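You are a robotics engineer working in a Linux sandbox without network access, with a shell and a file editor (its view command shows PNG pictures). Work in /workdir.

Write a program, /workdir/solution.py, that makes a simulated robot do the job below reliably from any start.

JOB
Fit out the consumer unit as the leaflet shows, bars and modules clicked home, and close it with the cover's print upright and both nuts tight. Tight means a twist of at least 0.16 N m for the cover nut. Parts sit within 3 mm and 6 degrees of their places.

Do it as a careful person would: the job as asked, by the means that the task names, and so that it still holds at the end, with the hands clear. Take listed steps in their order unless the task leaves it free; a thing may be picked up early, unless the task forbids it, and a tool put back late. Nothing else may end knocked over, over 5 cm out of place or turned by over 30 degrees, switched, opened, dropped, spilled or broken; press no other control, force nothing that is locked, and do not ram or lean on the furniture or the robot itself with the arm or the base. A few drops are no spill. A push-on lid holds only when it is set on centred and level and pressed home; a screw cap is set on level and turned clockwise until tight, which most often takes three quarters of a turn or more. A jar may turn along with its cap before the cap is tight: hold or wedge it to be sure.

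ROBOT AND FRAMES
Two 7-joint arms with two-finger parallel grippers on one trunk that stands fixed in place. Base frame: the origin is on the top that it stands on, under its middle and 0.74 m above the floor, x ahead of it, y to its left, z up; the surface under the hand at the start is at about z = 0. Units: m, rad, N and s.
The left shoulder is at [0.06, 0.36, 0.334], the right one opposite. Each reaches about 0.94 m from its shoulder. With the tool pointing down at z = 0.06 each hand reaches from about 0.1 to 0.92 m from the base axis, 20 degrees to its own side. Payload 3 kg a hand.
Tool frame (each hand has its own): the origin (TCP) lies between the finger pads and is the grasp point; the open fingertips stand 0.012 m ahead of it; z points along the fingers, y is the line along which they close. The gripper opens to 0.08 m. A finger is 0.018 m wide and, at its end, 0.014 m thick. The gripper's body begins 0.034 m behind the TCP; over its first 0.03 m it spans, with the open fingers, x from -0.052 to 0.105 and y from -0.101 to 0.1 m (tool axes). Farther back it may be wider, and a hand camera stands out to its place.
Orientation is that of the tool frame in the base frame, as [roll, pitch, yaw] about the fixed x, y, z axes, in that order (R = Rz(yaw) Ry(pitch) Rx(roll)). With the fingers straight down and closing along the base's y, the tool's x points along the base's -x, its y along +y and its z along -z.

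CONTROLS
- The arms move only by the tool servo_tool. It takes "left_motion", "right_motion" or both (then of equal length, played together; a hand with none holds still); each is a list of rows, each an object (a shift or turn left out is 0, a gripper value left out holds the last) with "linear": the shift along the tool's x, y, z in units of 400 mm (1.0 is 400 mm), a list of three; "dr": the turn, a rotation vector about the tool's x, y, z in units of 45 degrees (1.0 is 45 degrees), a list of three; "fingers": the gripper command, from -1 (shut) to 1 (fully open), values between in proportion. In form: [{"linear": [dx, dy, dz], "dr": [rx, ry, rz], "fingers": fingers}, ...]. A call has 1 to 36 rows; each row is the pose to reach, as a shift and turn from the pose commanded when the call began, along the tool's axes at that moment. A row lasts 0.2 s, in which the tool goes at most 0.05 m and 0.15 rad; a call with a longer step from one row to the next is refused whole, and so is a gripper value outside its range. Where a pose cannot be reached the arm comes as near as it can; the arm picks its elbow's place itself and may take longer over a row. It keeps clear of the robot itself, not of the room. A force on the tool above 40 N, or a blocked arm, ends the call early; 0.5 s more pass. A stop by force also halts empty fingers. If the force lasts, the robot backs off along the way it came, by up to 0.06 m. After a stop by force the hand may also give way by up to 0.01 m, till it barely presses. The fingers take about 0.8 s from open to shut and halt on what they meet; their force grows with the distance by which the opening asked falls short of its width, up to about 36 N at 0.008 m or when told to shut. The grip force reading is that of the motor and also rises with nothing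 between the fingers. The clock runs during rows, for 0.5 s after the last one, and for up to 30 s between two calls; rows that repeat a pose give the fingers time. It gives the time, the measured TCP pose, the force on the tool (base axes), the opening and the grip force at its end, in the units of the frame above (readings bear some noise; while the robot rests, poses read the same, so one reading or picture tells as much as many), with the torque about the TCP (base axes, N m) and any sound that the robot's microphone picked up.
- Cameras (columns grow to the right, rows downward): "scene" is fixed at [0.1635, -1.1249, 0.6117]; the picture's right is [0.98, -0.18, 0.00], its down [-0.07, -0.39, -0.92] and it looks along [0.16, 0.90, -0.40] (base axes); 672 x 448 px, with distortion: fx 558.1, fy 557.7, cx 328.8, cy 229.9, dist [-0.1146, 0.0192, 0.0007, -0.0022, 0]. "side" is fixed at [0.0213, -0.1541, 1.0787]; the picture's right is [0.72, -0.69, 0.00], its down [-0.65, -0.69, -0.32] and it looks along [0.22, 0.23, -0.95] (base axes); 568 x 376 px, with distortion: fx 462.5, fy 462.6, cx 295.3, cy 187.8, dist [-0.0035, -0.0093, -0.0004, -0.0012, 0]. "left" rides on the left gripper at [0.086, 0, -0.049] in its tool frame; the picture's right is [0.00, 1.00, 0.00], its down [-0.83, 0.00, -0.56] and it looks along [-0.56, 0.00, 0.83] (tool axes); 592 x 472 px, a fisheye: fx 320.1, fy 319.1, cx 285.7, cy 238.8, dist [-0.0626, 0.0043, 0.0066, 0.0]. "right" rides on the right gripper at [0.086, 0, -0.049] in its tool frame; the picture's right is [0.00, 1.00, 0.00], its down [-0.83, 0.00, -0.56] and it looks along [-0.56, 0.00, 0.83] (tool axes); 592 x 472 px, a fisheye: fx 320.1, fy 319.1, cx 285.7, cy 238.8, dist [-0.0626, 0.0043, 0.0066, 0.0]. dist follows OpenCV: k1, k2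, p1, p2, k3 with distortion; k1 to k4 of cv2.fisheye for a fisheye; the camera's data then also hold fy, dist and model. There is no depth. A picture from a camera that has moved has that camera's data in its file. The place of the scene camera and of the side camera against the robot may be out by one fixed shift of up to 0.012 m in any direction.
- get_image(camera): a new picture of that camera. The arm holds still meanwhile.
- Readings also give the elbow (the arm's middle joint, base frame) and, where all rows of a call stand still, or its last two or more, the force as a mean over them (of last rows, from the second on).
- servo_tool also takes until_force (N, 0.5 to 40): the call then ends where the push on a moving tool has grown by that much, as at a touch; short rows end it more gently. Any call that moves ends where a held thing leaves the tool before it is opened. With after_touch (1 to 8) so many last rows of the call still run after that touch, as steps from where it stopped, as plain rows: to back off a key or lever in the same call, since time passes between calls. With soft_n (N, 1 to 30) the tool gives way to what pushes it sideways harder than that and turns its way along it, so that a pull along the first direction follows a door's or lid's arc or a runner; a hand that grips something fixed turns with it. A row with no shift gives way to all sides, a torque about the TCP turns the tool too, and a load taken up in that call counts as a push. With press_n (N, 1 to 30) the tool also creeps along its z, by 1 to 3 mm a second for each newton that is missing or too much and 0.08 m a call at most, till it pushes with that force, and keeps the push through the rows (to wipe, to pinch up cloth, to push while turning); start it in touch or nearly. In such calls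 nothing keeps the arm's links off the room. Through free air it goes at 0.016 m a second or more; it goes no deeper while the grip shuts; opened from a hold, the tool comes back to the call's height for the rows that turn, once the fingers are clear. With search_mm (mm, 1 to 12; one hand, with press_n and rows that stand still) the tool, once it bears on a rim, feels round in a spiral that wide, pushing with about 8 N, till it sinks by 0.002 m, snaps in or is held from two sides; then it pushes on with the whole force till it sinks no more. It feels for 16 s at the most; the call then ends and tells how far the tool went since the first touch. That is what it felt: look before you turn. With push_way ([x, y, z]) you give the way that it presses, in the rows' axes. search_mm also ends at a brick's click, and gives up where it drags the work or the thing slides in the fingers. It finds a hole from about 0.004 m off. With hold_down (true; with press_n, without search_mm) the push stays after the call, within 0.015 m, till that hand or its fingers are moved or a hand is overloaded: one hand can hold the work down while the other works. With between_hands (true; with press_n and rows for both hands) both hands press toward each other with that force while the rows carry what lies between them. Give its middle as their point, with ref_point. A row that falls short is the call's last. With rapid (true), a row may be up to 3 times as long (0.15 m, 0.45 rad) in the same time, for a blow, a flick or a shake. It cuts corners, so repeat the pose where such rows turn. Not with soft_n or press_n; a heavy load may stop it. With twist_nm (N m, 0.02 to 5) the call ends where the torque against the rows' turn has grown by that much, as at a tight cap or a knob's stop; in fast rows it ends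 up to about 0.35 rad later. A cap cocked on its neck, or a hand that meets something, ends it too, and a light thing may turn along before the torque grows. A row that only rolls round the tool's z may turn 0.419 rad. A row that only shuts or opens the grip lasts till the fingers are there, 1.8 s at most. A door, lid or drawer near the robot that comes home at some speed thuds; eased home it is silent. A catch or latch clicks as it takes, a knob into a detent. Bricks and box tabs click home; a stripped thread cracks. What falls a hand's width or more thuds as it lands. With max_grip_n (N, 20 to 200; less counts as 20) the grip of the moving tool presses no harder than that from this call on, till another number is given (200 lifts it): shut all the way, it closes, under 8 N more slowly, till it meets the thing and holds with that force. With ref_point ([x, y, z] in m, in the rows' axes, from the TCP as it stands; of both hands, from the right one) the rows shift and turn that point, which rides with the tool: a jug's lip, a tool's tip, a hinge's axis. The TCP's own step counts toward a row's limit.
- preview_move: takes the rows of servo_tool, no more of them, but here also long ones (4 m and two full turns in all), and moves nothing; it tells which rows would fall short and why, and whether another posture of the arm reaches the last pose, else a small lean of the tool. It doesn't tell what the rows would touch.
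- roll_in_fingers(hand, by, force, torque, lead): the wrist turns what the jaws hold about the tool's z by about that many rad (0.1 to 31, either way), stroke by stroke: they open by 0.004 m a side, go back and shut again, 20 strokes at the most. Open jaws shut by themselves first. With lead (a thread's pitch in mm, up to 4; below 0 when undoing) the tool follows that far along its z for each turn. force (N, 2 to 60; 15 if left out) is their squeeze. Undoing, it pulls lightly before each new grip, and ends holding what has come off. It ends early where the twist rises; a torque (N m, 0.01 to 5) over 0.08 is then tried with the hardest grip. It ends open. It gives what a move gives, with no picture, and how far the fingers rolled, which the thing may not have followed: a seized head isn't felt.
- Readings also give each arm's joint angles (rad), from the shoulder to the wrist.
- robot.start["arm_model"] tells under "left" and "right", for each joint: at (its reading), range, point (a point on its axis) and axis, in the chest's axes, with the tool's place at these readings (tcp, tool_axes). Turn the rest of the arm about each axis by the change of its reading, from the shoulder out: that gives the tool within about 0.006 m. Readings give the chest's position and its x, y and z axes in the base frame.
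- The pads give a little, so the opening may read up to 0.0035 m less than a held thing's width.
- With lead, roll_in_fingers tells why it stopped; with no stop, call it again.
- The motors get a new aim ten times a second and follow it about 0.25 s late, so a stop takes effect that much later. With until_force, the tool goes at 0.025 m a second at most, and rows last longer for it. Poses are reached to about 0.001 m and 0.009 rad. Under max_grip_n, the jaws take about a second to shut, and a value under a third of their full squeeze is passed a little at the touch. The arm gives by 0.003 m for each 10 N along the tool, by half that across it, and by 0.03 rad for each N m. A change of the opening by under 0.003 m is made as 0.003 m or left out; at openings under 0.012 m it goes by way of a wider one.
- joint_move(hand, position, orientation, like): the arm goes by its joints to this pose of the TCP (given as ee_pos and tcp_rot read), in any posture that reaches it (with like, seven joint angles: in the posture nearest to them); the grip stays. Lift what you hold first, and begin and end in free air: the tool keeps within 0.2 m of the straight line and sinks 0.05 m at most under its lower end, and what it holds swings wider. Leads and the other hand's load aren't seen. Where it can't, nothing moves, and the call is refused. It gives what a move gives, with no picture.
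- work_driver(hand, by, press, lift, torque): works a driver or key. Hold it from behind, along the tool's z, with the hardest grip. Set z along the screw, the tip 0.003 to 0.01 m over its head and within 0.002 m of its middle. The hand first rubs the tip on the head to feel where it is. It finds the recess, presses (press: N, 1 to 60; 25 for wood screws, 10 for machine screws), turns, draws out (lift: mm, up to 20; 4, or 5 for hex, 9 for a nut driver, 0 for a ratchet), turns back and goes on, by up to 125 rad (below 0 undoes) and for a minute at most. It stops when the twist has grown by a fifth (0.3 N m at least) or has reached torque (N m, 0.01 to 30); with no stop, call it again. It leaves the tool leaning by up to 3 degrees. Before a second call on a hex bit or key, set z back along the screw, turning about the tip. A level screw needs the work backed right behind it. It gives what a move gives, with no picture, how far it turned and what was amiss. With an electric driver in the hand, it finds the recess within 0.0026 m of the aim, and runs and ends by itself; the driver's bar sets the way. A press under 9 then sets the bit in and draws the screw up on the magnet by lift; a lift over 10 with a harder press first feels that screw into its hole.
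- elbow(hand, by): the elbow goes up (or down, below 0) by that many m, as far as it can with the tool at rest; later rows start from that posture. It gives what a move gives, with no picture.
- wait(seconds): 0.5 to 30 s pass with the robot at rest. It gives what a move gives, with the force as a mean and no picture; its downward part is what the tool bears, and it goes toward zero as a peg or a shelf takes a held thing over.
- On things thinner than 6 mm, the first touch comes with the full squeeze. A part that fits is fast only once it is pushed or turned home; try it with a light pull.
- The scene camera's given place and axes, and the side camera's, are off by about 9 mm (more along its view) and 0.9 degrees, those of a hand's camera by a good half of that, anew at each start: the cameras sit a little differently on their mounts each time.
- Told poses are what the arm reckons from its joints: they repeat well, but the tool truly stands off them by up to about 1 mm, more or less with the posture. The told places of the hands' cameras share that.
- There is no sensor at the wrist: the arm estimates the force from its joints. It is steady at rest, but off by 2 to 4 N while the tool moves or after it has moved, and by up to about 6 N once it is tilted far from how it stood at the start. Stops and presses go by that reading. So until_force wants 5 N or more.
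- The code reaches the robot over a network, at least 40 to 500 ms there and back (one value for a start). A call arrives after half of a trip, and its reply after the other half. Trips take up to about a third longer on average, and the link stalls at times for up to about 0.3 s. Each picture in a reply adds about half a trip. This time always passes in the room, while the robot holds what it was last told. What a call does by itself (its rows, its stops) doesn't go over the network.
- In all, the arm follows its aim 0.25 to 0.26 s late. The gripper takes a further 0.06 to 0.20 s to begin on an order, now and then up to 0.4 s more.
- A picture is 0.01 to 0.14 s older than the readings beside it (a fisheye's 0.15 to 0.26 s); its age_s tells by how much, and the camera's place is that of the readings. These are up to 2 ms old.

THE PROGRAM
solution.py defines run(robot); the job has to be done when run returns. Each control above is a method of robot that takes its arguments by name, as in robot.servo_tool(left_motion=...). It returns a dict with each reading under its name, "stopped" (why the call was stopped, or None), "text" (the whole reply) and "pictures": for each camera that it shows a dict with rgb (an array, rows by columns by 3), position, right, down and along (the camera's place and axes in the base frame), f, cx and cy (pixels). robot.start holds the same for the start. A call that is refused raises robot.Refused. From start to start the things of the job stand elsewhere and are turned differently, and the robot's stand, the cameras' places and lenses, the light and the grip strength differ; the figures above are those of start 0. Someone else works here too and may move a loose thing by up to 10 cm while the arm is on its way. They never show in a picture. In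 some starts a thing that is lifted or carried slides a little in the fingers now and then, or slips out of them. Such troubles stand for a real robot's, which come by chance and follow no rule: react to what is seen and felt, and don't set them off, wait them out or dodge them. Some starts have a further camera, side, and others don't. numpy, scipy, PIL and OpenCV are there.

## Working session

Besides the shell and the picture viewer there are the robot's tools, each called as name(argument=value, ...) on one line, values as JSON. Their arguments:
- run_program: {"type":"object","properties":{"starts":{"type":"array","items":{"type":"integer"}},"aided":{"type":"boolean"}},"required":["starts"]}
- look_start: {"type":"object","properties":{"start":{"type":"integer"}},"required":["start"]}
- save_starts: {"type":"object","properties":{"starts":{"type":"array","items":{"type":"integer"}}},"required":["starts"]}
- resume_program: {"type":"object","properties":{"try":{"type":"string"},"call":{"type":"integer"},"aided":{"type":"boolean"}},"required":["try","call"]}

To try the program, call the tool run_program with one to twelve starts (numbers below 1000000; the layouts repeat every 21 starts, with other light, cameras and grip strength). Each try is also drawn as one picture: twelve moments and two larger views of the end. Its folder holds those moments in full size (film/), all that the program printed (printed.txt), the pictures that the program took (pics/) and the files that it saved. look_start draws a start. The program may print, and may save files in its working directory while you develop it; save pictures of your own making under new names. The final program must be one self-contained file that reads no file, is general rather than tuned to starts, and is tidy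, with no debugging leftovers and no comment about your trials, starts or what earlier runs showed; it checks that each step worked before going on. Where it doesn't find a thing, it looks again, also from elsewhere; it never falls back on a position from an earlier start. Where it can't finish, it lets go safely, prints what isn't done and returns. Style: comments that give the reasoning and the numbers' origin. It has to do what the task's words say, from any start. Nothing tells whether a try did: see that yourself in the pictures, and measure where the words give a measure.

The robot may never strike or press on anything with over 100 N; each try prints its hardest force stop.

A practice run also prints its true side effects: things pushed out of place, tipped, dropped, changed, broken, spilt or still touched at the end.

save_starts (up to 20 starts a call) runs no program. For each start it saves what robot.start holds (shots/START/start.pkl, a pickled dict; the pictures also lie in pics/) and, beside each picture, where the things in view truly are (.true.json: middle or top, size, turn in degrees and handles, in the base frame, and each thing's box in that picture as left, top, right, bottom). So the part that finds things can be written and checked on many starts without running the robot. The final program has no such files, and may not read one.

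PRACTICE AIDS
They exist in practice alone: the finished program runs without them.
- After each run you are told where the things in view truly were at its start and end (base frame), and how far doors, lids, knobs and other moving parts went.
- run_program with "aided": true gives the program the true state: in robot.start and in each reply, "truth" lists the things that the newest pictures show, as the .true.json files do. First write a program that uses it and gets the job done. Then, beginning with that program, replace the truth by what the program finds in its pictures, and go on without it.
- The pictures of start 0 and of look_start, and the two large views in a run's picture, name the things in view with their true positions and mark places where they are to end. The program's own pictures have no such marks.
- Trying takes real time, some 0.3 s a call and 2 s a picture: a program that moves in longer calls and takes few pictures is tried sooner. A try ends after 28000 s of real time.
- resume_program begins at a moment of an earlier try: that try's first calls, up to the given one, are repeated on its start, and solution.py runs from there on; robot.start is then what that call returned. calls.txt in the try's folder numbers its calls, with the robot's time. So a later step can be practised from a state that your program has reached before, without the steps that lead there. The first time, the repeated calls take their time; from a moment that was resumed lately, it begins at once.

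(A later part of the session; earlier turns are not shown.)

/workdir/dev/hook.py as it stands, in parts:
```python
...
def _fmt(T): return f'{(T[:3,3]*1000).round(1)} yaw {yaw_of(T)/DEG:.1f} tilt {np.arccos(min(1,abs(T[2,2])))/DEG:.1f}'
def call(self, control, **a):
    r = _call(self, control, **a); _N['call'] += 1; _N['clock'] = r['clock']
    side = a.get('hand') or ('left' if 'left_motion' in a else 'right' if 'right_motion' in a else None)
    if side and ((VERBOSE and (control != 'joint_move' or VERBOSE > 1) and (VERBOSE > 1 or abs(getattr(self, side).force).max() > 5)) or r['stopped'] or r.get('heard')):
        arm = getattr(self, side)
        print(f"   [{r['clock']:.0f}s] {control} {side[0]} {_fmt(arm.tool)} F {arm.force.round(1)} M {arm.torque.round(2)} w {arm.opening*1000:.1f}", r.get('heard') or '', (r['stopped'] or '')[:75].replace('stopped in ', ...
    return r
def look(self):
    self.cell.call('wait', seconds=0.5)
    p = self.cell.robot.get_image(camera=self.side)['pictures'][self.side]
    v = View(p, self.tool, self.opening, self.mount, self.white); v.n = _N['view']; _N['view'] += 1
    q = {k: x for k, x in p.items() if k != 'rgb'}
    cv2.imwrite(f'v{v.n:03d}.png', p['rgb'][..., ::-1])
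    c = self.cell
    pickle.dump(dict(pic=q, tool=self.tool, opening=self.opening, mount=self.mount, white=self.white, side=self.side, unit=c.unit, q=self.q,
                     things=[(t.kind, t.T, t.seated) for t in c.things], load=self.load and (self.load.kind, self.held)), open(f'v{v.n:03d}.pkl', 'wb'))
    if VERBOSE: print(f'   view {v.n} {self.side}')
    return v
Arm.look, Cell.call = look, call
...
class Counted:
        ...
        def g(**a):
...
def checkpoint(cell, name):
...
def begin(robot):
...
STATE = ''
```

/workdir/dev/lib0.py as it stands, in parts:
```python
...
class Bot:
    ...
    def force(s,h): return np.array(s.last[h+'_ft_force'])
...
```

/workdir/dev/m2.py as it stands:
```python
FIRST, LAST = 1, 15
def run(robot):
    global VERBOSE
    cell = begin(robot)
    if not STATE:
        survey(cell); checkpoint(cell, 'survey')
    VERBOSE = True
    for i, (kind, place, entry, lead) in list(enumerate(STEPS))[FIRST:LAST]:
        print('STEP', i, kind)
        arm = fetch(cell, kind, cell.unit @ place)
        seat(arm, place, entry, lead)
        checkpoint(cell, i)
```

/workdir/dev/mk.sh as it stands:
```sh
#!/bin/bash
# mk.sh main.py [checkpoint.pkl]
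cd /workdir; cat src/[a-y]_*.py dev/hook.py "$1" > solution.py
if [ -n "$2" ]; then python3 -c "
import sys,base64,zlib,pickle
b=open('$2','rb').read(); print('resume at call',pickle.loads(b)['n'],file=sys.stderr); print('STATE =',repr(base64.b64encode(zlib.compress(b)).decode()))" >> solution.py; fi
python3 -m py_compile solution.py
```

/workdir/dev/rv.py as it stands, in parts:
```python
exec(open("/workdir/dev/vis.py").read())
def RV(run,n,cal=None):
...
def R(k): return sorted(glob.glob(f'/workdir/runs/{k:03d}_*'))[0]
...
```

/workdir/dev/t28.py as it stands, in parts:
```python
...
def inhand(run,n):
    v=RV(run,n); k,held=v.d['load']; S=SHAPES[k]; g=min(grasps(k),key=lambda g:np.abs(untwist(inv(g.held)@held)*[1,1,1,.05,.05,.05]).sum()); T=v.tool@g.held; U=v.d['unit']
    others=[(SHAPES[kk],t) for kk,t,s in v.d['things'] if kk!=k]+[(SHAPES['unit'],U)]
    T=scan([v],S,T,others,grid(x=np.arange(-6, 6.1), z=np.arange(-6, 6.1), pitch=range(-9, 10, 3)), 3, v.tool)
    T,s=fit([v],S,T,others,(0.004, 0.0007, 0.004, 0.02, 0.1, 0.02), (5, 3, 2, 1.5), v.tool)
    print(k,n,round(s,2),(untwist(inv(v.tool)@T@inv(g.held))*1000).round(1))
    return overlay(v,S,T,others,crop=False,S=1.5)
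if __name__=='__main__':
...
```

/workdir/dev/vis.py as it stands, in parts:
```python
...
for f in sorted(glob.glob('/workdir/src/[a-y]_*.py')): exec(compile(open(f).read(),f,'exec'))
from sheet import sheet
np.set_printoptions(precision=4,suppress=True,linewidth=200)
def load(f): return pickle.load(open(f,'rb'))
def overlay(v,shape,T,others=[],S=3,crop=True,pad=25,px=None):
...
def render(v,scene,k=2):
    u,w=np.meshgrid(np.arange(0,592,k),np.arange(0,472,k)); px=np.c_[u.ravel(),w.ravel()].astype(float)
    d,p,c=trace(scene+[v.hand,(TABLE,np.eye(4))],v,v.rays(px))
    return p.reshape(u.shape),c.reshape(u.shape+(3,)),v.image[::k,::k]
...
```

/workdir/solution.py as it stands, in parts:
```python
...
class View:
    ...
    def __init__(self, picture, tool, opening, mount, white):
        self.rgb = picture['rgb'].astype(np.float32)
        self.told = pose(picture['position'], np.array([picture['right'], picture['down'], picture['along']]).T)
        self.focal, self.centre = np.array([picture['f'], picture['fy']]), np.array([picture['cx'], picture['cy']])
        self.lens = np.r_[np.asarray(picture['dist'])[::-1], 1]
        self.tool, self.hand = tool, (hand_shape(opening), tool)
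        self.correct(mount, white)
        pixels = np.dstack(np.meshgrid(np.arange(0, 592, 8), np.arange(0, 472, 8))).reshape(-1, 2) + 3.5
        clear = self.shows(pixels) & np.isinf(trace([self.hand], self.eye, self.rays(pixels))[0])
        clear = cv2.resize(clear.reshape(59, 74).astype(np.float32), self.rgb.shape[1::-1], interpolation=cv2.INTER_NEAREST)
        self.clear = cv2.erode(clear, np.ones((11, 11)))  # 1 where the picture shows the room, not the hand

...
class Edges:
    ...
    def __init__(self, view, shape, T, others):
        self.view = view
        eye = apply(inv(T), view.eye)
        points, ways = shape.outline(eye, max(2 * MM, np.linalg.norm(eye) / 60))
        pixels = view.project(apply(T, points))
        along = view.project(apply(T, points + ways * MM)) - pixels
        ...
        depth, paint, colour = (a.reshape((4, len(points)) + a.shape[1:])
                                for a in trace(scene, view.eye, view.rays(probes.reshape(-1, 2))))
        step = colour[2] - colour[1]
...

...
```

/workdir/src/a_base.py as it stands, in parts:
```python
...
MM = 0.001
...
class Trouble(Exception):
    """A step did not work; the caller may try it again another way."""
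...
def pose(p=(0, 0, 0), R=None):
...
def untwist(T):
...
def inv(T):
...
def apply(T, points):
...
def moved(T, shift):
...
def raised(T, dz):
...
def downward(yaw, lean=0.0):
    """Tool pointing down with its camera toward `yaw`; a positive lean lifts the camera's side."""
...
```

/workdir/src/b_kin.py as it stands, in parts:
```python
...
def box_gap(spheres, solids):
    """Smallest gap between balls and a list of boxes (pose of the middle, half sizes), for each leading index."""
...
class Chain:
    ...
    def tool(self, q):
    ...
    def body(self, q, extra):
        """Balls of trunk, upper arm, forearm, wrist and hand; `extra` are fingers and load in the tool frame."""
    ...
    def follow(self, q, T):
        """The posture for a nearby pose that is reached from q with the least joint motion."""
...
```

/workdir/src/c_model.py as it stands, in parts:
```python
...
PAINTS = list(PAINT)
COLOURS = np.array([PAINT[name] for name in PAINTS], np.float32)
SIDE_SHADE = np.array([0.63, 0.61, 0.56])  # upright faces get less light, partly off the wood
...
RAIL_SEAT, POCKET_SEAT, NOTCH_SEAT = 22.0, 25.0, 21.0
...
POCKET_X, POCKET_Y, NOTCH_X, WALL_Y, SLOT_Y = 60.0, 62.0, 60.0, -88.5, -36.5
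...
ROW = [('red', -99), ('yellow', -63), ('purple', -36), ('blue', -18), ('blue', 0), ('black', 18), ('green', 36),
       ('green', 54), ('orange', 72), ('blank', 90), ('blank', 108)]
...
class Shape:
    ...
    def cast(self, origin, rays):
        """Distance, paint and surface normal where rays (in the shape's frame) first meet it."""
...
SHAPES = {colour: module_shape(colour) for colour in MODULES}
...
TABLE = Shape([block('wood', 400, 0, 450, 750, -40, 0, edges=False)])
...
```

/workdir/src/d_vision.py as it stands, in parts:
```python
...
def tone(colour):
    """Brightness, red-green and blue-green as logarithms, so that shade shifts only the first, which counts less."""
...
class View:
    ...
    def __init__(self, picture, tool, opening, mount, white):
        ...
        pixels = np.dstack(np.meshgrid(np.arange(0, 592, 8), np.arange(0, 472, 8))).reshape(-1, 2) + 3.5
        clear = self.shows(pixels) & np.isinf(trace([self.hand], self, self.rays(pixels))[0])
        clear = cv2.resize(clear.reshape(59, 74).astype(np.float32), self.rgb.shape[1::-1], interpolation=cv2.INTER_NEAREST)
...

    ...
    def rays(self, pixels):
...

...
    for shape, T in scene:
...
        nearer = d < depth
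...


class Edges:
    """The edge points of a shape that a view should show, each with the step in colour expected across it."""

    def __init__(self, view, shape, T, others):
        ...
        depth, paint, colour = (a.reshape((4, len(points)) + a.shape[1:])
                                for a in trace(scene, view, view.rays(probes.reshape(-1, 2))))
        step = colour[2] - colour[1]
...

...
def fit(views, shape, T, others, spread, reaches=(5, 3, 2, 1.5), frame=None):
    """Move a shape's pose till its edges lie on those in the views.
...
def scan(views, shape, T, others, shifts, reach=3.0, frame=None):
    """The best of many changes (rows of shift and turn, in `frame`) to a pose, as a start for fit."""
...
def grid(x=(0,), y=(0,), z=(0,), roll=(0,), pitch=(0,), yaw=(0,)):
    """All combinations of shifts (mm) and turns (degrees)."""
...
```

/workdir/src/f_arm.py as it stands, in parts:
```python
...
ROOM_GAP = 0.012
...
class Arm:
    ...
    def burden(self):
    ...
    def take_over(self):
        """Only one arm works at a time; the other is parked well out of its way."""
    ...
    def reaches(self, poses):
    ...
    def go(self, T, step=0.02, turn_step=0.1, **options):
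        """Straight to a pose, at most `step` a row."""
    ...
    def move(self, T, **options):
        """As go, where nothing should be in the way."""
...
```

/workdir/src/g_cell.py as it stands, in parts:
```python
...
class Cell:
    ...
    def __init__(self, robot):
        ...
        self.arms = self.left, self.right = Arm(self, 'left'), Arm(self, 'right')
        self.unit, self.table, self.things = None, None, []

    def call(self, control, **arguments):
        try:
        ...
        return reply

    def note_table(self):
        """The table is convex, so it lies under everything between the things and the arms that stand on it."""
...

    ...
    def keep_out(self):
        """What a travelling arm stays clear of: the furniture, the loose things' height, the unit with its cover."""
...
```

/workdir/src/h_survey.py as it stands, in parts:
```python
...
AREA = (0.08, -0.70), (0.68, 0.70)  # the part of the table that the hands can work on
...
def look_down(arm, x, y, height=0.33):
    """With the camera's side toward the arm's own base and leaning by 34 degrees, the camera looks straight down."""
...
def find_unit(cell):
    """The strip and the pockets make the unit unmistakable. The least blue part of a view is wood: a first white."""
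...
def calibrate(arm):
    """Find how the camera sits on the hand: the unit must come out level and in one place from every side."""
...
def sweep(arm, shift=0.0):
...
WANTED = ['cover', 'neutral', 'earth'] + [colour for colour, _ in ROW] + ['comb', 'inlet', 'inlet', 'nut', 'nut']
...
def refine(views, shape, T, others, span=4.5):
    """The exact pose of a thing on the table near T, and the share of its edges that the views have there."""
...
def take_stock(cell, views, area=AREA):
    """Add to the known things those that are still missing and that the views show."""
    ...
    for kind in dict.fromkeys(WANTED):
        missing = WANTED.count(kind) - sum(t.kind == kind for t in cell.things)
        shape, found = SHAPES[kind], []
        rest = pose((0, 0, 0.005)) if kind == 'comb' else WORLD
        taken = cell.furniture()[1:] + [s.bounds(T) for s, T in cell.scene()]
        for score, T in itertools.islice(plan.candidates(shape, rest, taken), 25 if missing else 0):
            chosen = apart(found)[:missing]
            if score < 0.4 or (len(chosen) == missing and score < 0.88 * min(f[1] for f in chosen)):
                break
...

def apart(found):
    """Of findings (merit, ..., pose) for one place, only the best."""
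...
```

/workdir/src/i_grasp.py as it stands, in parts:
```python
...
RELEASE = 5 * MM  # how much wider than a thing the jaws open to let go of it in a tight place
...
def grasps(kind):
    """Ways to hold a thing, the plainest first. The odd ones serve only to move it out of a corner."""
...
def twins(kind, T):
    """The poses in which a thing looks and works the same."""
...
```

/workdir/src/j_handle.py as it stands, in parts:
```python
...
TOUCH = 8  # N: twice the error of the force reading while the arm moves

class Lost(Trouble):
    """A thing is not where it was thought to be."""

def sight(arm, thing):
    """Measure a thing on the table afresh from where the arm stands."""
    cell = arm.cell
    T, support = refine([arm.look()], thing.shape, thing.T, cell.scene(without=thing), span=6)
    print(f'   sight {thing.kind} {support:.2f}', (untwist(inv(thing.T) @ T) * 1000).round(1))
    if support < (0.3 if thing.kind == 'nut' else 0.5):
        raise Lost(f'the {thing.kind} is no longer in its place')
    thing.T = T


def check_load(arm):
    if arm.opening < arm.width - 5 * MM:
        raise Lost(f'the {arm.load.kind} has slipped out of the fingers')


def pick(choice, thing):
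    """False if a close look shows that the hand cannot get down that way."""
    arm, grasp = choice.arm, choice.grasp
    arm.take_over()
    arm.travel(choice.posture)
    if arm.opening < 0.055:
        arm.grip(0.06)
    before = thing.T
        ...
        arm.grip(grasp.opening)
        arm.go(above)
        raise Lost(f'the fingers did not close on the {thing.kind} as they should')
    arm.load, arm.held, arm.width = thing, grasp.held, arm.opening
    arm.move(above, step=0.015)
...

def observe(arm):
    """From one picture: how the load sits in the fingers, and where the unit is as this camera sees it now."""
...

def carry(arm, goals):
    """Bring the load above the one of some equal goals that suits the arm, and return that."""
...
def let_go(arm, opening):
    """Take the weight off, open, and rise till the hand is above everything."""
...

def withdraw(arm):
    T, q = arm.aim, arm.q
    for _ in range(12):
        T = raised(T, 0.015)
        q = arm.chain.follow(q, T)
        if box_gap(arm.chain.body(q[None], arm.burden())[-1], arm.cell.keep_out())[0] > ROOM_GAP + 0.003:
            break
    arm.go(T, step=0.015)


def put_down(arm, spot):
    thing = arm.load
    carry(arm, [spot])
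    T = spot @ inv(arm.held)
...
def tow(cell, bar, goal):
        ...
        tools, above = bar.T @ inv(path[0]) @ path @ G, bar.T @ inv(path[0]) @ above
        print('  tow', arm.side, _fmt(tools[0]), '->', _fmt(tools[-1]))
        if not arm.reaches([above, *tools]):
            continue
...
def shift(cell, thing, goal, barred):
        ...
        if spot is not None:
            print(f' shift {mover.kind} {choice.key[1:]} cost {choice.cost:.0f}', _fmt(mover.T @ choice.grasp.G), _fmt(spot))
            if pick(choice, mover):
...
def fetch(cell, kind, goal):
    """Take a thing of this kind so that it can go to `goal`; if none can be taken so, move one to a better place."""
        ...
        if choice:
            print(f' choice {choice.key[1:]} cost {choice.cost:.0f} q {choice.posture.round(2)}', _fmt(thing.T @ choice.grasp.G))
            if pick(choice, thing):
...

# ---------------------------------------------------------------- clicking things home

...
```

View /workdir/view/a.png

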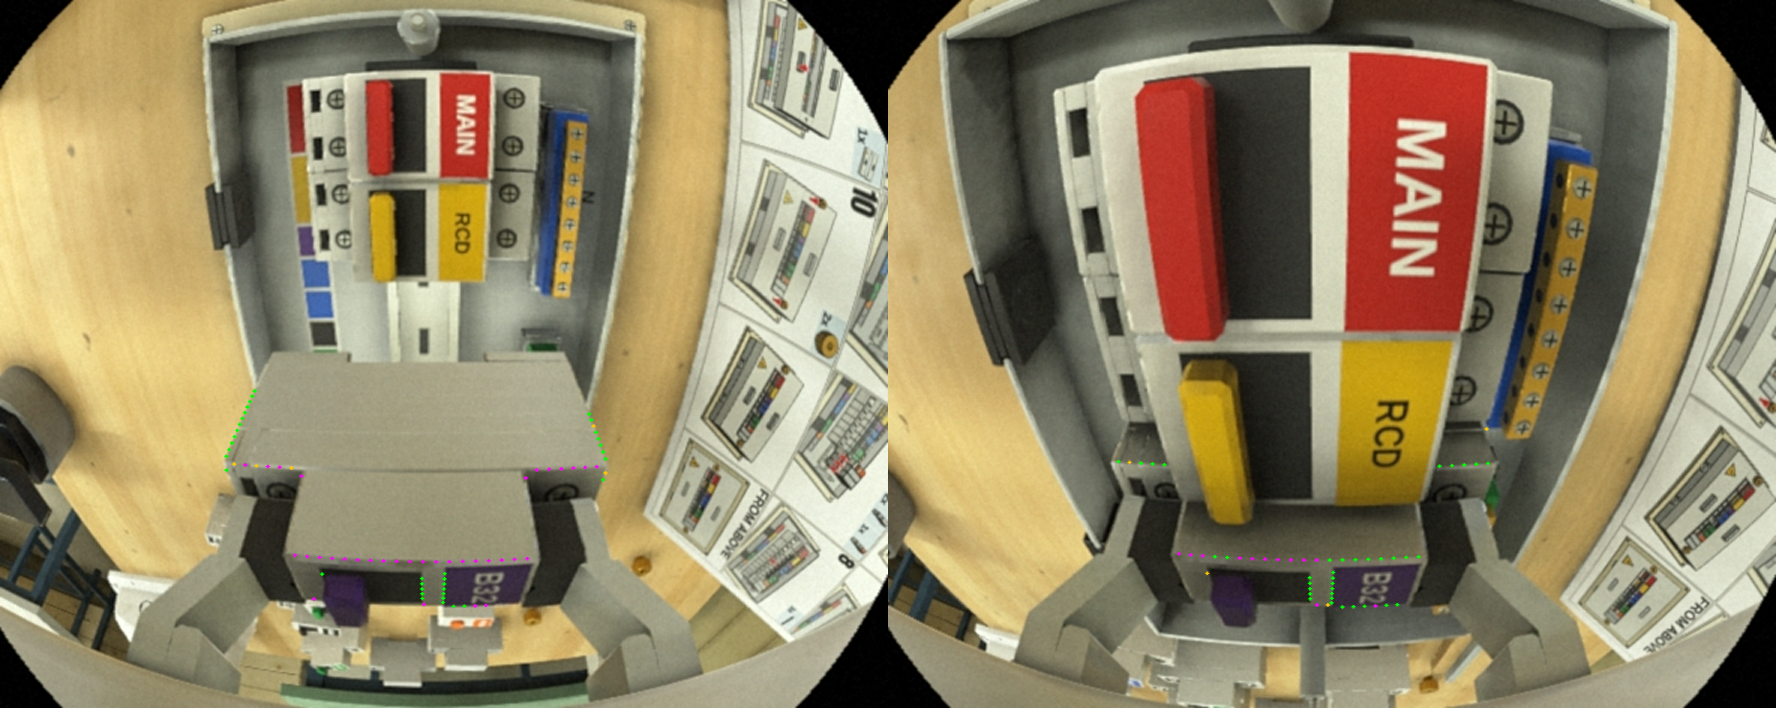

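```bash
cd /workdir && python3 - <<'E'
s=open('src/d_vision.py').read()
a=s.index("def trace(scene"); b=s.index("class Edges:")
s=s[:a]+'''def trace(scene, view, rays):
    """Distance, paint and expected colour along a view's rays into a list of (shape, pose)."""
    depth, paint, facing_up = np.full(len(rays), np.inf), np.full(len(rays), PAINTS.index('hidden')), np.zeros((len(rays), 1))
    for shape, T in scene:
        d, p, normal = shape.cast(apply(inv(T), view.eye), rays @ T[:3, :3])
        nearer = d < depth
        depth[nearer], paint[nearer], facing_up[nearer] = d[nearer], p[nearer], normal[nearer] @ T[2:3, :3].T
    # Right under the hand, upward faces get less than half of the light.
    x, y, z = apply(inv(view.tool), view.eye + np.minimum(depth, 1)[:, None] * rays).T
    light = 1 - 0.55 * np.exp(-(x / 0.025) ** 2 - (y / 0.08) ** 2 - (z / 0.06) ** 2)
    return depth, paint, tone(COLOURS[paint] * np.where(facing_up > 0.6, light[:, None], SIDE_SHADE))


'''+s[b:]
s=s.replace("trace([self.hand], self.eye, self.rays(pixels))","trace([self.hand], self, self.rays(pixels))")
s=s.replace("trace(scene, view.eye, view.rays(","trace(scene, view, view.rays(")
open('src/d_vision.py','w').write(s)
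s=open('dev/vis.py').read().replace("(TABLE,np.eye(4))],v.eye,v.rays(px))","(TABLE,np.eye(4))],v,v.rays(px))"); open('dev/vis.py','w').write(s)
s=open('dev/t28.py').read()
s=s.replace("    print(n,s,","    print(k,n,round(s,2),")
s=s[:s.index("if __name__")]+'''if __name__=='__main__':
    run=R(int(sys.argv[1])); ims=[]
    for f in sorted(glob.glob(run+'/v*.pkl')):
        n=int(f[-7:-4])
        if load(f)['load']: ims.append(inhand(run,n))
    cv2.imwrite('view/a.png',np.hstack(ims[-2:]))
'''
s=s.replace("T=v.tool@held; U","g=min(grasps(k),key=lambda g:np.abs(untwist(inv(g.held)@held)*[1,1,1,.05,.05,.05]).sum()); T=v.tool@g.held; U")
s=s.replace("untwist(inv(v.tool)@T@pose((0,0,0.06))@pose(R=downward(0).T if (inv(v.tool)@T)[0,0]>0 else downward(np.pi).T))*1000","(untwist(inv(v.tool)@T@inv(g.held))*1000).round(1)")
open('dev/t28.py','w').write(s)
E
python3 dev/t28.py 19
```

```text
earth 29 0.87 [-0.8  0.5 -0.4 -3.2  3.5 -0.5]
earth 30 0.9 [-0.   0.1 -1.   1.8 -3.4  1.8]
inlet 33 0.98 [ -1.4   0.1   1.   -2.8 -70.4   3.7]
inlet 34 0.95 [ -0.4  -0.3  -0.5   4.5 -84.9  -3.3]
inlet 37 1.0 [-1.8  0.   0.3 -1.4  5.   2.2]
inlet 38 0.89 [ -2.   -0.4   1.4   2.1 -60.5   0.3]
red 41 0.93 [ -0.6   0.1   0.1  -4.3 -10.    0.8]
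red 42 1.0 [  0.1  -0.1  -0.3  -5.3 -10.3   1.8]
yellow 45 0.95 [-0.  -0.1 -0.2 -0.6 -9.7  2.4]
yellow 46 0.98 [ 0.  -0.  -0.2 -2.2 -4.1  0.5]
purple 49 0.99 [-0.7  0.4  0.5  3.3  4.7 -0.8]
purple 50 0.94 [ 0.8  0.2 -0.5 -0.8 41.8  0.2]
```

```bash
cd /workdir && python3 - <<'E'
s=open('src/j_handle.py').read()
# ---- sight / observe
a=s.index("class Lost(Trouble):"); b=s.index("def pick(choice")
s=s[:a]+'''def sight(arm, thing):
    """Measure a thing on the table afresh from where the arm stands, and see that its neighbours are still there."""
    cell, view = arm.cell, arm.look()
    for other in [t for t in cell.things if not t.seated and np.linalg.norm(t.T[:2, 3] - thing.T[:2, 3]) < 0.13]:
        scene = cell.scene(without=other)
        edges = Edges(view, other.shape, other.T, scene)
        if other is thing or (len(edges.points) > 40 and edges.support(other.T[None], 3)[0] < 0.3):
            T, support = refine([view], other.shape, other.T, scene, span=6)
            debug(f'sight {other.kind} {support:.2f}', inv(other.T) @ T)
            if support > (0.5 if other is thing else 0.3):
                other.T = T if other is thing else other.T
            else:
                cell.lose(other)
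                raise Trouble(f'the {other.kind} is no longer in its place')


def check_load(arm):
    if arm.opening < arm.width - 4 * MM:
        raise Trouble(f'the {arm.load.kind} has slipped out of the fingers')


'''+s[b:]
s=s.replace("""        arm.go(above)
        raise Lost(f'the fingers""","""        arm.go(above)
        arm.cell.lose(thing)
        raise Trouble(f'the fingers""")
a=s.index("def observe(arm):"); b=s.index("def carry(arm")
s=s[:a]+'''def locate_unit(cell, view):
    """The unit as this camera sees it now, so that the camera's and the arm's own errors cancel."""
    unit, support = fit([view], SHAPES['unit'], cell.unit, cell.scene(without='unit'), [0.0015] * 3 + [0.004] * 3, (4, 3, 2, 1.5))
    debug(f'unit {support:.2f}', inv(cell.unit) @ unit)
    return unit if support > 0.6 else cell.unit


def observe(arm):
    """From one picture: how the load sits in the fingers, and where the unit is."""
    cell, thing, view = arm.cell, arm.load, arm.look()
    check_load(arm)
    others, T = cell.scene(without=thing), arm.tool @ arm.held
    # Flat pads leave a thing free only to slide between them and to turn about their common axis.
    slid = scan([view], thing.shape, T, others, grid(x=np.arange(-9, 9.1, 1.5), z=np.arange(-6, 12.1, 1.5), pitch=range(-16, 17, 4)), 3, arm.tool)
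    slid, slid_support = fit([view], thing.shape, slid, others, (0.002, 0.0005, 0.002, 0.005, 0.05, 0.005), (5, 3, 2, 1.5), arm.tool)
    T, support = fit([view], thing.shape, T, others, (0.0004, 0.0003, 0.0004, 0.003, 0.005, 0.003), (3, 2, 1.5), arm.tool)
    debug(f'held {thing.kind} {support:.2f}', inv(arm.tool) @ T @ inv(arm.held))
    debug(f'slid {thing.kind} {slid_support:.2f}', inv(arm.tool) @ slid @ inv(arm.held))
    if slid_support > support + 0.15:
        T, support = slid, slid_support
    if support < 0.45:
        raise Trouble(f'the {thing.kind} does not sit in the fingers as it should')
    arm.held, thing.T = inv(arm.tool) @ T, T
    return locate_unit(cell, view)


'''+s[b:]
a=s.index("# ---------------------------------------------------------------- clicking")
s=s[:a].rstrip()+'\n'
s=s.replace("        print('  tow', arm.side, _fmt(tools[0]), '->', _fmt(tools[-1]))\n","        debug(f'tow {arm.side} {_fmt(tools[0])} -> {_fmt(tools[-1])}')\n")
s=s.replace("""            print(f' shift {mover.kind} {choice.key[1:]} cost {choice.cost:.0f}', _fmt(mover.T @ choice.grasp.G), _fmt(spot))""","""            debug(f'shift {mover.kind} {choice.key[1:]} cost {choice.cost:.0f} {_fmt(mover.T @ choice.grasp.G)} {_fmt(spot)}')""")
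s=s.replace("""            print(f' choice {choice.key[1:]} cost {choice.cost:.0f} q {choice.posture.round(2)}', _fmt(thing.T @ choice.grasp.G))""","""            debug(f'choice {choice.key[1:]} cost {choice.cost:.0f} q {choice.posture.round(1)} {_fmt(thing.T @ choice.grasp.G)}')""")
open('src/j_handle.py','w').write(s)

s=open('src/g_cell.py').read()
s=s.replace("        self.unit, self.table, self.things = None, None, []\n","        self.unit, self.table, self.things, self.last_seen = None, None, [], []\n")
s=s.replace("    def note_table(self):",'''    def lose(self, thing):
        self.things.remove(thing)
        self.last_seen.append(thing.T[:2, 3])

    def note_table(self):''')
open('src/g_cell.py','w').write(s)

s=open('src/h_survey.py').read()
s+='''

def missing(cell):
    return [kind for kind in dict.fromkeys(WANTED) for _ in range(WANTED.count(kind) - sum(t.kind == kind for t in cell.things))]


def survey(cell):
    cell.unit = find_unit(cell)
    views = []
    for arm in cell.arms:
        arm.take_over()
        calibrate(arm)
        views += sweep(arm)
    take_stock(cell, views)
    cell.note_table()


def find_again(cell):
    """Look for what is missing: round the places where it was last seen, then all over the table from new places."""
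    while cell.last_seen:
        x, y = np.clip(cell.last_seen.pop(), *AREA)
        arm = cell.left if y > 0 else cell.right
        arm.take_over()
        views = [look_down(arm, max(x + dx, 0.25), y + dy, 0.3) for dx, dy in ((0.05, 0), (-0.03, 0.07), (-0.03, -0.07))]
        take_stock(cell, views, np.clip([(x - 0.18, y - 0.18), (x + 0.18, y + 0.18)], *AREA))
    for shift in (0.03, -0.02):
        views = []
        for arm in cell.arms if missing(cell) else ():
            arm.take_over()
            views += sweep(arm, shift)
        if views:
            take_stock(cell, views)
'''
s=s.replace("""        missing = WANTED.count(kind) - sum(t.kind == kind for t in cell.things)
""","""        count = missing(cell).count(kind)
""").replace("25 if missing else 0","25 if count else 0").replace("apart(found)[:missing]","apart(found)[:count]").replace("len(chosen) == missing and","len(chosen) == count and")
open('src/h_survey.py','w').write(s)

open('src/k_seat.py','w').write('''

# ---------------------------------------------------------------- setting parts in

def at(x, y, z):
    return pose(np.array([x, y, z]) * MM)


def press(arm):
    """Push down from a touch until it clicks. The arm gives 3 to 5 mm for each 10 N and stops by itself at 40 N."""
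    arm.cell.heard = ''
    arm.go(arm.tool)
    idle = arm.force
    for _ in range(14):
        # A pressing arm also bends sideways; its aim follows, or friction would take up the push.
        push = arm.force - idle
        step = -2 * MM if push[2] < 20 else -1.2 * MM
        if arm.go(moved(arm.aim, np.r_[0.15 * MM * push[:2], step]), step=0.003) or arm.cell.heard or push[2] > 30:
            break
    return bool(arm.cell.heard)


def line_up(arm, place, entry, lead=np.eye(4)):
    """Bring the load to 5 mm above its guides, which start `entry` above its place. Returns that place as seen from there."""
    cell = arm.cell
    place = inv(cell.unit) @ carry(arm, twins(arm.load.kind, cell.unit @ place))
    T = observe(arm) @ lead @ place @ inv(arm.held)
    if not arm.reaches([raised(T, entry + 0.02), raised(T, -0.008)]):
        raise Trouble(f'the {arm.side} arm cannot get down to the place of the {arm.load.kind}')
    arm.move(pose((*T[:2, 3], arm.aim[2, 3]), T[:3, :3]))
    arm.move(raised(T, entry + 0.025), step=0.015)
    arm.move(raised(T, entry + 0.005), step=0.005, until_force=TOUCH + 4)
    return observe(arm) @ place


def feel_down(arm, goal, entry, sunk, tries):
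    """Lower the load to within `sunk` of its goal. If it lands on a rim, try again beside that, by `tries` in mm."""
    for dx, dy in tries:
        T = moved(goal, arm.cell.unit[:3, :3] @ (dx * MM, dy * MM, 0)) @ inv(arm.held)
        arm.move(raised(T, entry + 0.002), step=0.004)
        arm.go(raised(T, -0.001), step=0.002, until_force=TOUCH - 2)
        check_load(arm)
        debug(f'touch {dx} {dy}', inv(goal) @ arm.tool @ arm.held)
        if arm.tool[2, 3] - T[2, 3] < sunk:
            return
        arm.move(pose((*arm.aim[:2, 3], T[2, 3] + entry + 0.002), T[:3, :3]), step=0.004)
    raise Trouble(f'the {arm.load.kind} does not go in')


ROUND = [(0, 0), (0, 0.8), (0, -0.8), (1.2, 0), (-1.2, 0), (1.2, 1.2), (-1.2, -1.2), (1.2, -1.2), (-1.2, 1.2)]


def click_home(arm, goal, place):
    thing = arm.load
    clicked = press(arm)
    debug(f'pressed {clicked}', inv(goal) @ arm.tool @ arm.held)
    if not clicked:
        raise Trouble(f'the {thing.kind} does not click')
    let_go(arm, arm.width + RELEASE + MM)
    thing.T, thing.seated = arm.cell.unit @ place, True


def fit_bar(arm, place):
    goal = line_up(arm, place, 0.003)
    feel_down(arm, goal, 0.003, 0.0025, ROUND)
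    click_home(arm, goal, place)


def fit_module(arm, place):
    """Down beside the row, then along the rail until it lies against its neighbour, which gives its exact place."""
    goal = line_up(arm, place, 0.0055, at(4, 0, 0))
    feel_down(arm, goal, 0.0055, 0.004, [(2.5, dy) for dy in (0, 0.8, -0.8, 1.6, -1.6)])
    left = -arm.cell.unit[:3, 0]
    arm.go(raised(arm.tool, 0.7 * MM))
    arm.go(moved(arm.aim, 4.5 * MM * left), step=0.0007, until_force=TOUCH - 2)
    debug('beside', inv(goal) @ arm.tool @ arm.held)
    click_home(arm, goal, place)


def placed(arm, thing, place):
    """Whether a picture shows a thing in its place, to within 2 mm."""
    cell, view = arm.cell, arm.look()
    thing.T = cell.unit @ place
    goal = locate_unit(cell, view) @ place
    T, support = fit([view], thing.shape, goal, cell.scene(without=thing), [0.002] * 3 + [0.02] * 3, (4, 3, 2, 1.5))
    debug(f'placed {support:.2f}', inv(goal) @ T)
    return support > 0.7 and np.linalg.norm((T - goal)[:3, 3]) < 2 * MM


def fit_inlet(arm, place):
    """An inlet slides down over the wall by its own weight; nothing clicks."""
    thing, goal = arm.load, line_up(arm, place, 0.024)
    feel_down(arm, goal, 0.024, 0.012, ROUND)
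    let_go(arm, arm.width + 8 * MM)
    thing.seated = placed(arm, thing, place)
    if not thing.seated:
        raise Trouble('the inlet is not down in its notch')
''')
open('src/y_run.py','w').write('''

# ---------------------------------------------------------------- the job

STEPS = ([('neutral', fit_bar, at(-POCKET_X, POCKET_Y, POCKET_SEAT)), ('earth', fit_bar, at(POCKET_X, POCKET_Y, POCKET_SEAT))]
         + [('inlet', fit_inlet, at(side * NOTCH_X, WALL_Y, NOTCH_SEAT)) for side in (-1, 1)]
         + [(colour, fit_module, at(x, 0, RAIL_SEAT)) for colour, x in ROW])


def recover(cell):
    """After a trouble: note what has slipped away, and get the hands up."""
    for arm in cell.arms:
        cell.call('wait', seconds=0.5)
        arm.aim = arm.tool
        if arm.load is not None and arm.opening < arm.width - 4 * MM:
            arm.load.T = arm.tool
            cell.lose(arm.load)
            arm.load = None
        withdraw(arm)


def do_step(cell, kind, method, place):
    for _ in range(6):
        try:
            if cell.last_seen or not any(t.kind == kind and not t.seated for t in cell.things):
                find_again(cell)
            arm = next((arm for arm in cell.arms if arm.load is not None), None)
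            return method(arm or fetch(cell, kind, cell.unit @ place), place)
        except Trouble as trouble:
            print(f'{kind}: {trouble}')
            recover(cell)
    raise Trouble(f'the {kind} could not be fitted')
''')
s=open('src/j_handle.py').read()
a=s.index("def withdraw(arm):"); b=s.index("def put_down(")
s=s[:a]+'''def withdraw(arm):
    """Straight up until the hand and its load are above everything."""
    T, q = arm.aim, arm.q
    for _ in range(12):
        if box_gap(arm.chain.body(q[None], arm.burden())[-1], arm.cell.keep_out()[-2:])[0] > ROOM_GAP + 0.003:
            break
        T = raised(T, 0.015)
        q = arm.chain.follow(q, T)
    if T is not arm.aim:
        arm.go(T, step=0.015)


'''+s[b:]
open('src/j_handle.py','w').write(s)
s=open('dev/hook.py').read()
s=s.replace("def call(self, control","def debug(text, T=None): print('   '+text, '' if T is None else ' '.join(f'{v:.1f}' if i<3 else f'{v:.0f}' for i,v in enumerate(untwist(T)*1000)))\ndef call(self, control")
s=s.replace("""        print(f"   [{r['clock']:.0f}s] {control} {side[0]} {_fmt(arm.tool)} F {arm.force.round(1)} M {arm.torque.round(2)} w {arm.opening*1000:.1f}", r.get('heard') or '', (r['stopped'] or '')[:75].replace('stopped in ',''))""",
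"""        st = r['stopped'] or ''; st = 'touch' if 'changed by as much' in st else st.split('): ')[-1][:70]
        print(f"   [{r['clock']:.0f}] {control[:5]} {side[0]}", *(arm.tool[:3,3]*1000).round(1), 'F', *arm.force.round().astype(int), f'w{arm.opening*1000:.1f}', r.get('heard') or '', st)""")
s=s.replace("    p = self.cell.robot.get_image(camera=self.side)['pictures'][self.side]\n","    r = self.cell.robot.get_image(camera=self.side); p = r['pictures'][self.side]\n")
s=s.replace("unit=c.unit, q=self.q,","unit=c.unit, q=self.q, truth=r.get('truth'),")
s=s.replace("    if VERBOSE: print(f'   view {v.n} {self.side}')\n","    if VERBOSE: print(f'   v{v.n}', end='')\n")
open('dev/hook.py','w').write(s)
open('dev/m2.py','w').write('''FIRST, LAST = 1, 99
def run(robot):
    global VERBOSE
    cell = begin(robot)
    if not STATE:
        survey(cell); checkpoint(cell, 'survey')
    VERBOSE = True
    for i, step in list(enumerate(STEPS))[FIRST:LAST]:
        print('STEP', i, step[0])
        do_step(cell, *step)
        checkpoint(cell, i)
''')
s=open('dev/vis.py').read(); s=s.replace("from sheet import sheet","from sheet import sheet\ndef debug(*a): pass\ndef _fmt(T): return ''"); open('dev/vis.py','w').write(s)
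E
sed -i 's/^FIRST, LAST = .*/FIRST, LAST = 2, 99/' dev/m2.py; dev/mk.sh dev/m2.py runs/019_start0/ck_1.pkl
```

```text
resume at call 151
```

resume_program(try="019_start0", call=151, aided=true)

```text
start 0: the program crashed; ended at 496 s after 137 calls; force stops 0; side effects: none; picture: runs/020_start0/film.png
truly, at the start (base frame, m): cable inlet middle [0.166, 0.137, 0.012], turned -92.0 degrees; cable inlet middle [0.208, 0.014, 0.012], turned -101.0 degrees; comb busbar middle [0.485, -0.17, 0.015], turned -90.0 degrees; consumer unit cover middle [0.396, 0.43, 0.028], turned -83.0 degrees; neutral bar middle [0.164, 0.264, 0.011], turned -122.0 degrees; earth bar middle [0.252, 0.406, 0.011], turned -110.0 degrees; red main switch middle [0.376, -0.231, 0.037], turned -92.0 degrees; yellow trip switch middle [0.394, -0.103, 0.037], turned -107.0 degrees; purple marked breaker middle [0.251, -0.254, 0.037], turned -94.0 degrees; blue marked breaker middle [0.224, -0.096, 0.037], turned -100.0 degrees; blue marked breaker middle [0.137, -0.246, 0.037], turned -113.0 degrees; black marked breaker middle [0.259, -0.199, 0.037], turned -97.0 degrees; green marked breaker middle [0.25, -0.321, 0.037], turned -65.0 degrees; green marked breaker middle [0.282, -0.149, 0.037], turned -80.0 degrees; stair timer module middle [0.393, -0.168, 0.035], turned -98.0 degrees; blank module middle [0.402, -0.306, 0.033], turned -99.0 degrees
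truly, at the end (base frame, m): cable inlet middle [0.271, 0.04, 0.033], turned -90.0 degrees; cable inlet middle [0.271, 0.16, 0.033], turned 90.0 degrees; comb busbar middle [0.485, -0.17, 0.015], turned -90.0 degrees; consumer unit cover middle [0.396, 0.43, 0.028], turned -83.0 degrees; neutral bar middle [0.422, 0.16, 0.036], turned -90.0 degrees; earth bar middle [0.422, 0.04, 0.036], turned -90.0 degrees; red main switch middle [0.317, 0.106, 0.04], turned 0.0 degrees; yellow trip switch middle [0.394, -0.103, 0.037], turned -107.0 degrees; purple marked breaker middle [0.251, -0.254, 0.037], turned -94.0 degrees; blue marked breaker middle [0.224, -0.096, 0.037], turned -100.0 degrees; blue marked breaker middle [0.137, -0.246, 0.037], turned -113.0 degrees; black marked breaker middle [0.259, -0.199, 0.037], turned -97.0 degrees; green marked breaker middle [0.25, -0.321, 0.037], turned -65.0 degrees; green marked breaker middle [0.282, -0.149, 0.037], turned -80.0 degrees; stair timer module middle [0.393, -0.168, 0.035], turned -98.0 degrees; blank module middle [0.402, -0.306, 0.033], turned -99.0 degrees
64 0
   unit 0.95 -0.0 0.2 -0.3 -1 -0 0
   v38   held inlet 0.99 -0.0 -0.1 -0.0 0 -0 -0
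   slid inlet 0.91 -0.0 -0.1 -0.1 0 -71 -0
   unit 0.97 0.1 0.2 0.3 0 -1 0
   touch 0 0 0.1 -0.0 -0.6 2 -2 3
   v39   unit 0.99 0.1 0.1 0.3 0 -1 -0
   placed 0.98 0.1 0.0 0.1 2 0 -0
== checkpoint 3 after call 209 clock 376 cpu 9
STEP 4 red
   choice ('right', 0) cost 12 q [ 0.4 -0.2 -0.   2.9 -0.   0.5 -1.1] [ 375.6 -231.6   59.6] yaw -92.0 tilt 0.0 
   v40   sight red 0.93 -0.1 -0.2 -0.1 -0 0 -1
   v41   held red 0.94 -0.1 0.1 0.3 0 -2 0
   slid red 0.93 -0.3 0.1 0.4 0 -5 0
   unit 1.00 0.5 -0.2 0.1 -0 -0 -1
   [401] servo r 360.1 193.2 128.7 F -2 -1 2 w13.6  the held thing left the tool; the commanded pose is now the measured o
red: stopped in row 4 (right hand): the held thing left the tool; the commanded pose is now the measured one
   v42   v43   v44   v45   v46   v47   v48   v49   v50   v51   v52   v53   v54   [477] joint r 521.3 -506.4 244.5 F 0 -1 1 w0.0  the arm was blocked; the commanded pose is now the measured one
red: stopped (right hand): the arm was blocked; the commanded pose is now the measured one
   [481] joint r 520.0 -505.7 245.5 F 0 -2 1 w0.0  the arm was blocked; the commanded pose is now the measured one
red: stopped (right hand): the arm was blocked; the commanded pose is now the measured one
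   [485] joint r 518.6 -505.9 246.5 F 0 -2 1 w0.0  the arm was blocked (hand on something outside); the commanded pose is
red: stopped (right hand): the arm was blocked (hand on something outside); the commanded pose is now the measured one
   [489] joint r 517.5 -506.2 247.3 F 0 -2 1 w0.0  the arm was blocked; the commanded pose is now the measured one
red: stopped (right hand): the arm was blocked; the commanded pose is now the measured one
   [493] joint r 515.4 -505.7 248.8 F 1 -3 1 w0.0  the arm was blocked (hand on something outside); the commanded pose is
red: stopped (right hand): the arm was blocked (hand on something outside); the commanded pose is now the measured one
Traceback (most recent call last):
  File "solution.py", line 1616, in run
    do_step(cell, *step)
    ~~~~~~~^^^^^^^^^^^^^
  File "solution.py", line 1552, in do_step
    raise Trouble(f'the {kind} could not be fitted')
<run_path>.Trouble: the red could not be fitted
```

```bash
cd /workdir && python3 -c "
import cv2,numpy as np,glob,pickle
f=sorted(glob.glob('runs/020_start0/film/*.png'))[-1]
a=cv2.imread(f); a=cv2.resize(a,(755,472))
cv2.imwrite('view/a.png',np.hstack([cv2.imread('runs/020_start0/v042.png'),a,cv2.imread('runs/020_start0/v054.png')]))
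d=pickle.load(open('runs/020_start0/v042.pkl','rb')); print([t for t in d['truth'] if 'red' in t['name']] if isinstance(d['truth'],list) else d['truth'])"; grep -v "^   v[0-9]*   \(held\|unit\)\|slid\|  unit" runs/020_start0/printed.txt | head -22
```

```text
[{'name': 'red main switch', 'centre': [0.317, 0.106, 0.04], 'size': [0.036, 0.082, 0.073], 'yaw': 0.0, 'tilt': 92, 'foot_top_z': [0.014, 0.066]}]
STEP 2 inlet
   choice ('right', 1) cost 20 q [ 1.2  0.   0.   2.7  0.   0.4 -3.3] [207.9  14.6  24. ] yaw 79.7 tilt 0.0 
   v32   sight inlet 0.94 0.9 -0.1 0.0 0 -0 -13
   touch 0 0 -0.2 -0.1 -0.3 -0 2 3
   placed 0.96 0.2 -0.1 0.1 1 0 -2
== checkpoint 2 after call 182 clock 334 cpu 5
STEP 3 inlet
   choice ('right', 1) cost 21 q [ 0.7  0.3  0.6  2.4 -0.4  0.5  0.1] [165.7 137.7  24. ] yaw -91.7 tilt 0.0 
   v36   sight inlet 0.94 -1.0 0.0 -0.0 -0 -0 4
   touch 0 0 0.1 -0.0 -0.6 2 -2 3
   placed 0.98 0.1 0.0 0.1 2 0 -0
== checkpoint 3 after call 209 clock 376 cpu 9
STEP 4 red
   choice ('right', 0) cost 12 q [ 0.4 -0.2 -0.   2.9 -0.   0.5 -1.1] [ 375.6 -231.6   59.6] yaw -92.0 tilt 0.0 
   v40   sight red 0.93 -0.1 -0.2 -0.1 -0 0 -1
   [401] servo r 360.1 193.2 128.7 F -2 -1 2 w13.6  the held thing left the tool; the commanded pose is now the measured o
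red: stopped in row 4 (right hand): the held thing left the tool; the commanded pose is now the measured one
   v42   v43   v44   v45   v46   v47   v48   v49   v50   v51   v52   v53   v54   [477] joint r 521.3 -506.4 244.5 F 0 -1 1 w0.0  the arm was blocked; the commanded pose is now the measured one
red: stopped (right hand): the arm was blocked; the commanded pose is now the measured one
   [481] joint r 520.0 -505.7 245.5 F 0 -2 1 w0.0  the arm was blocked; the commanded pose is now the measured one
red: stopped (right hand): the arm was blocked; the commanded pose is now the measured one
   [485] joint r 518.6 -505.9 246.5 F 0 -2 1 w0.0  the arm was blocked (hand on something outside); the commanded pose is
```

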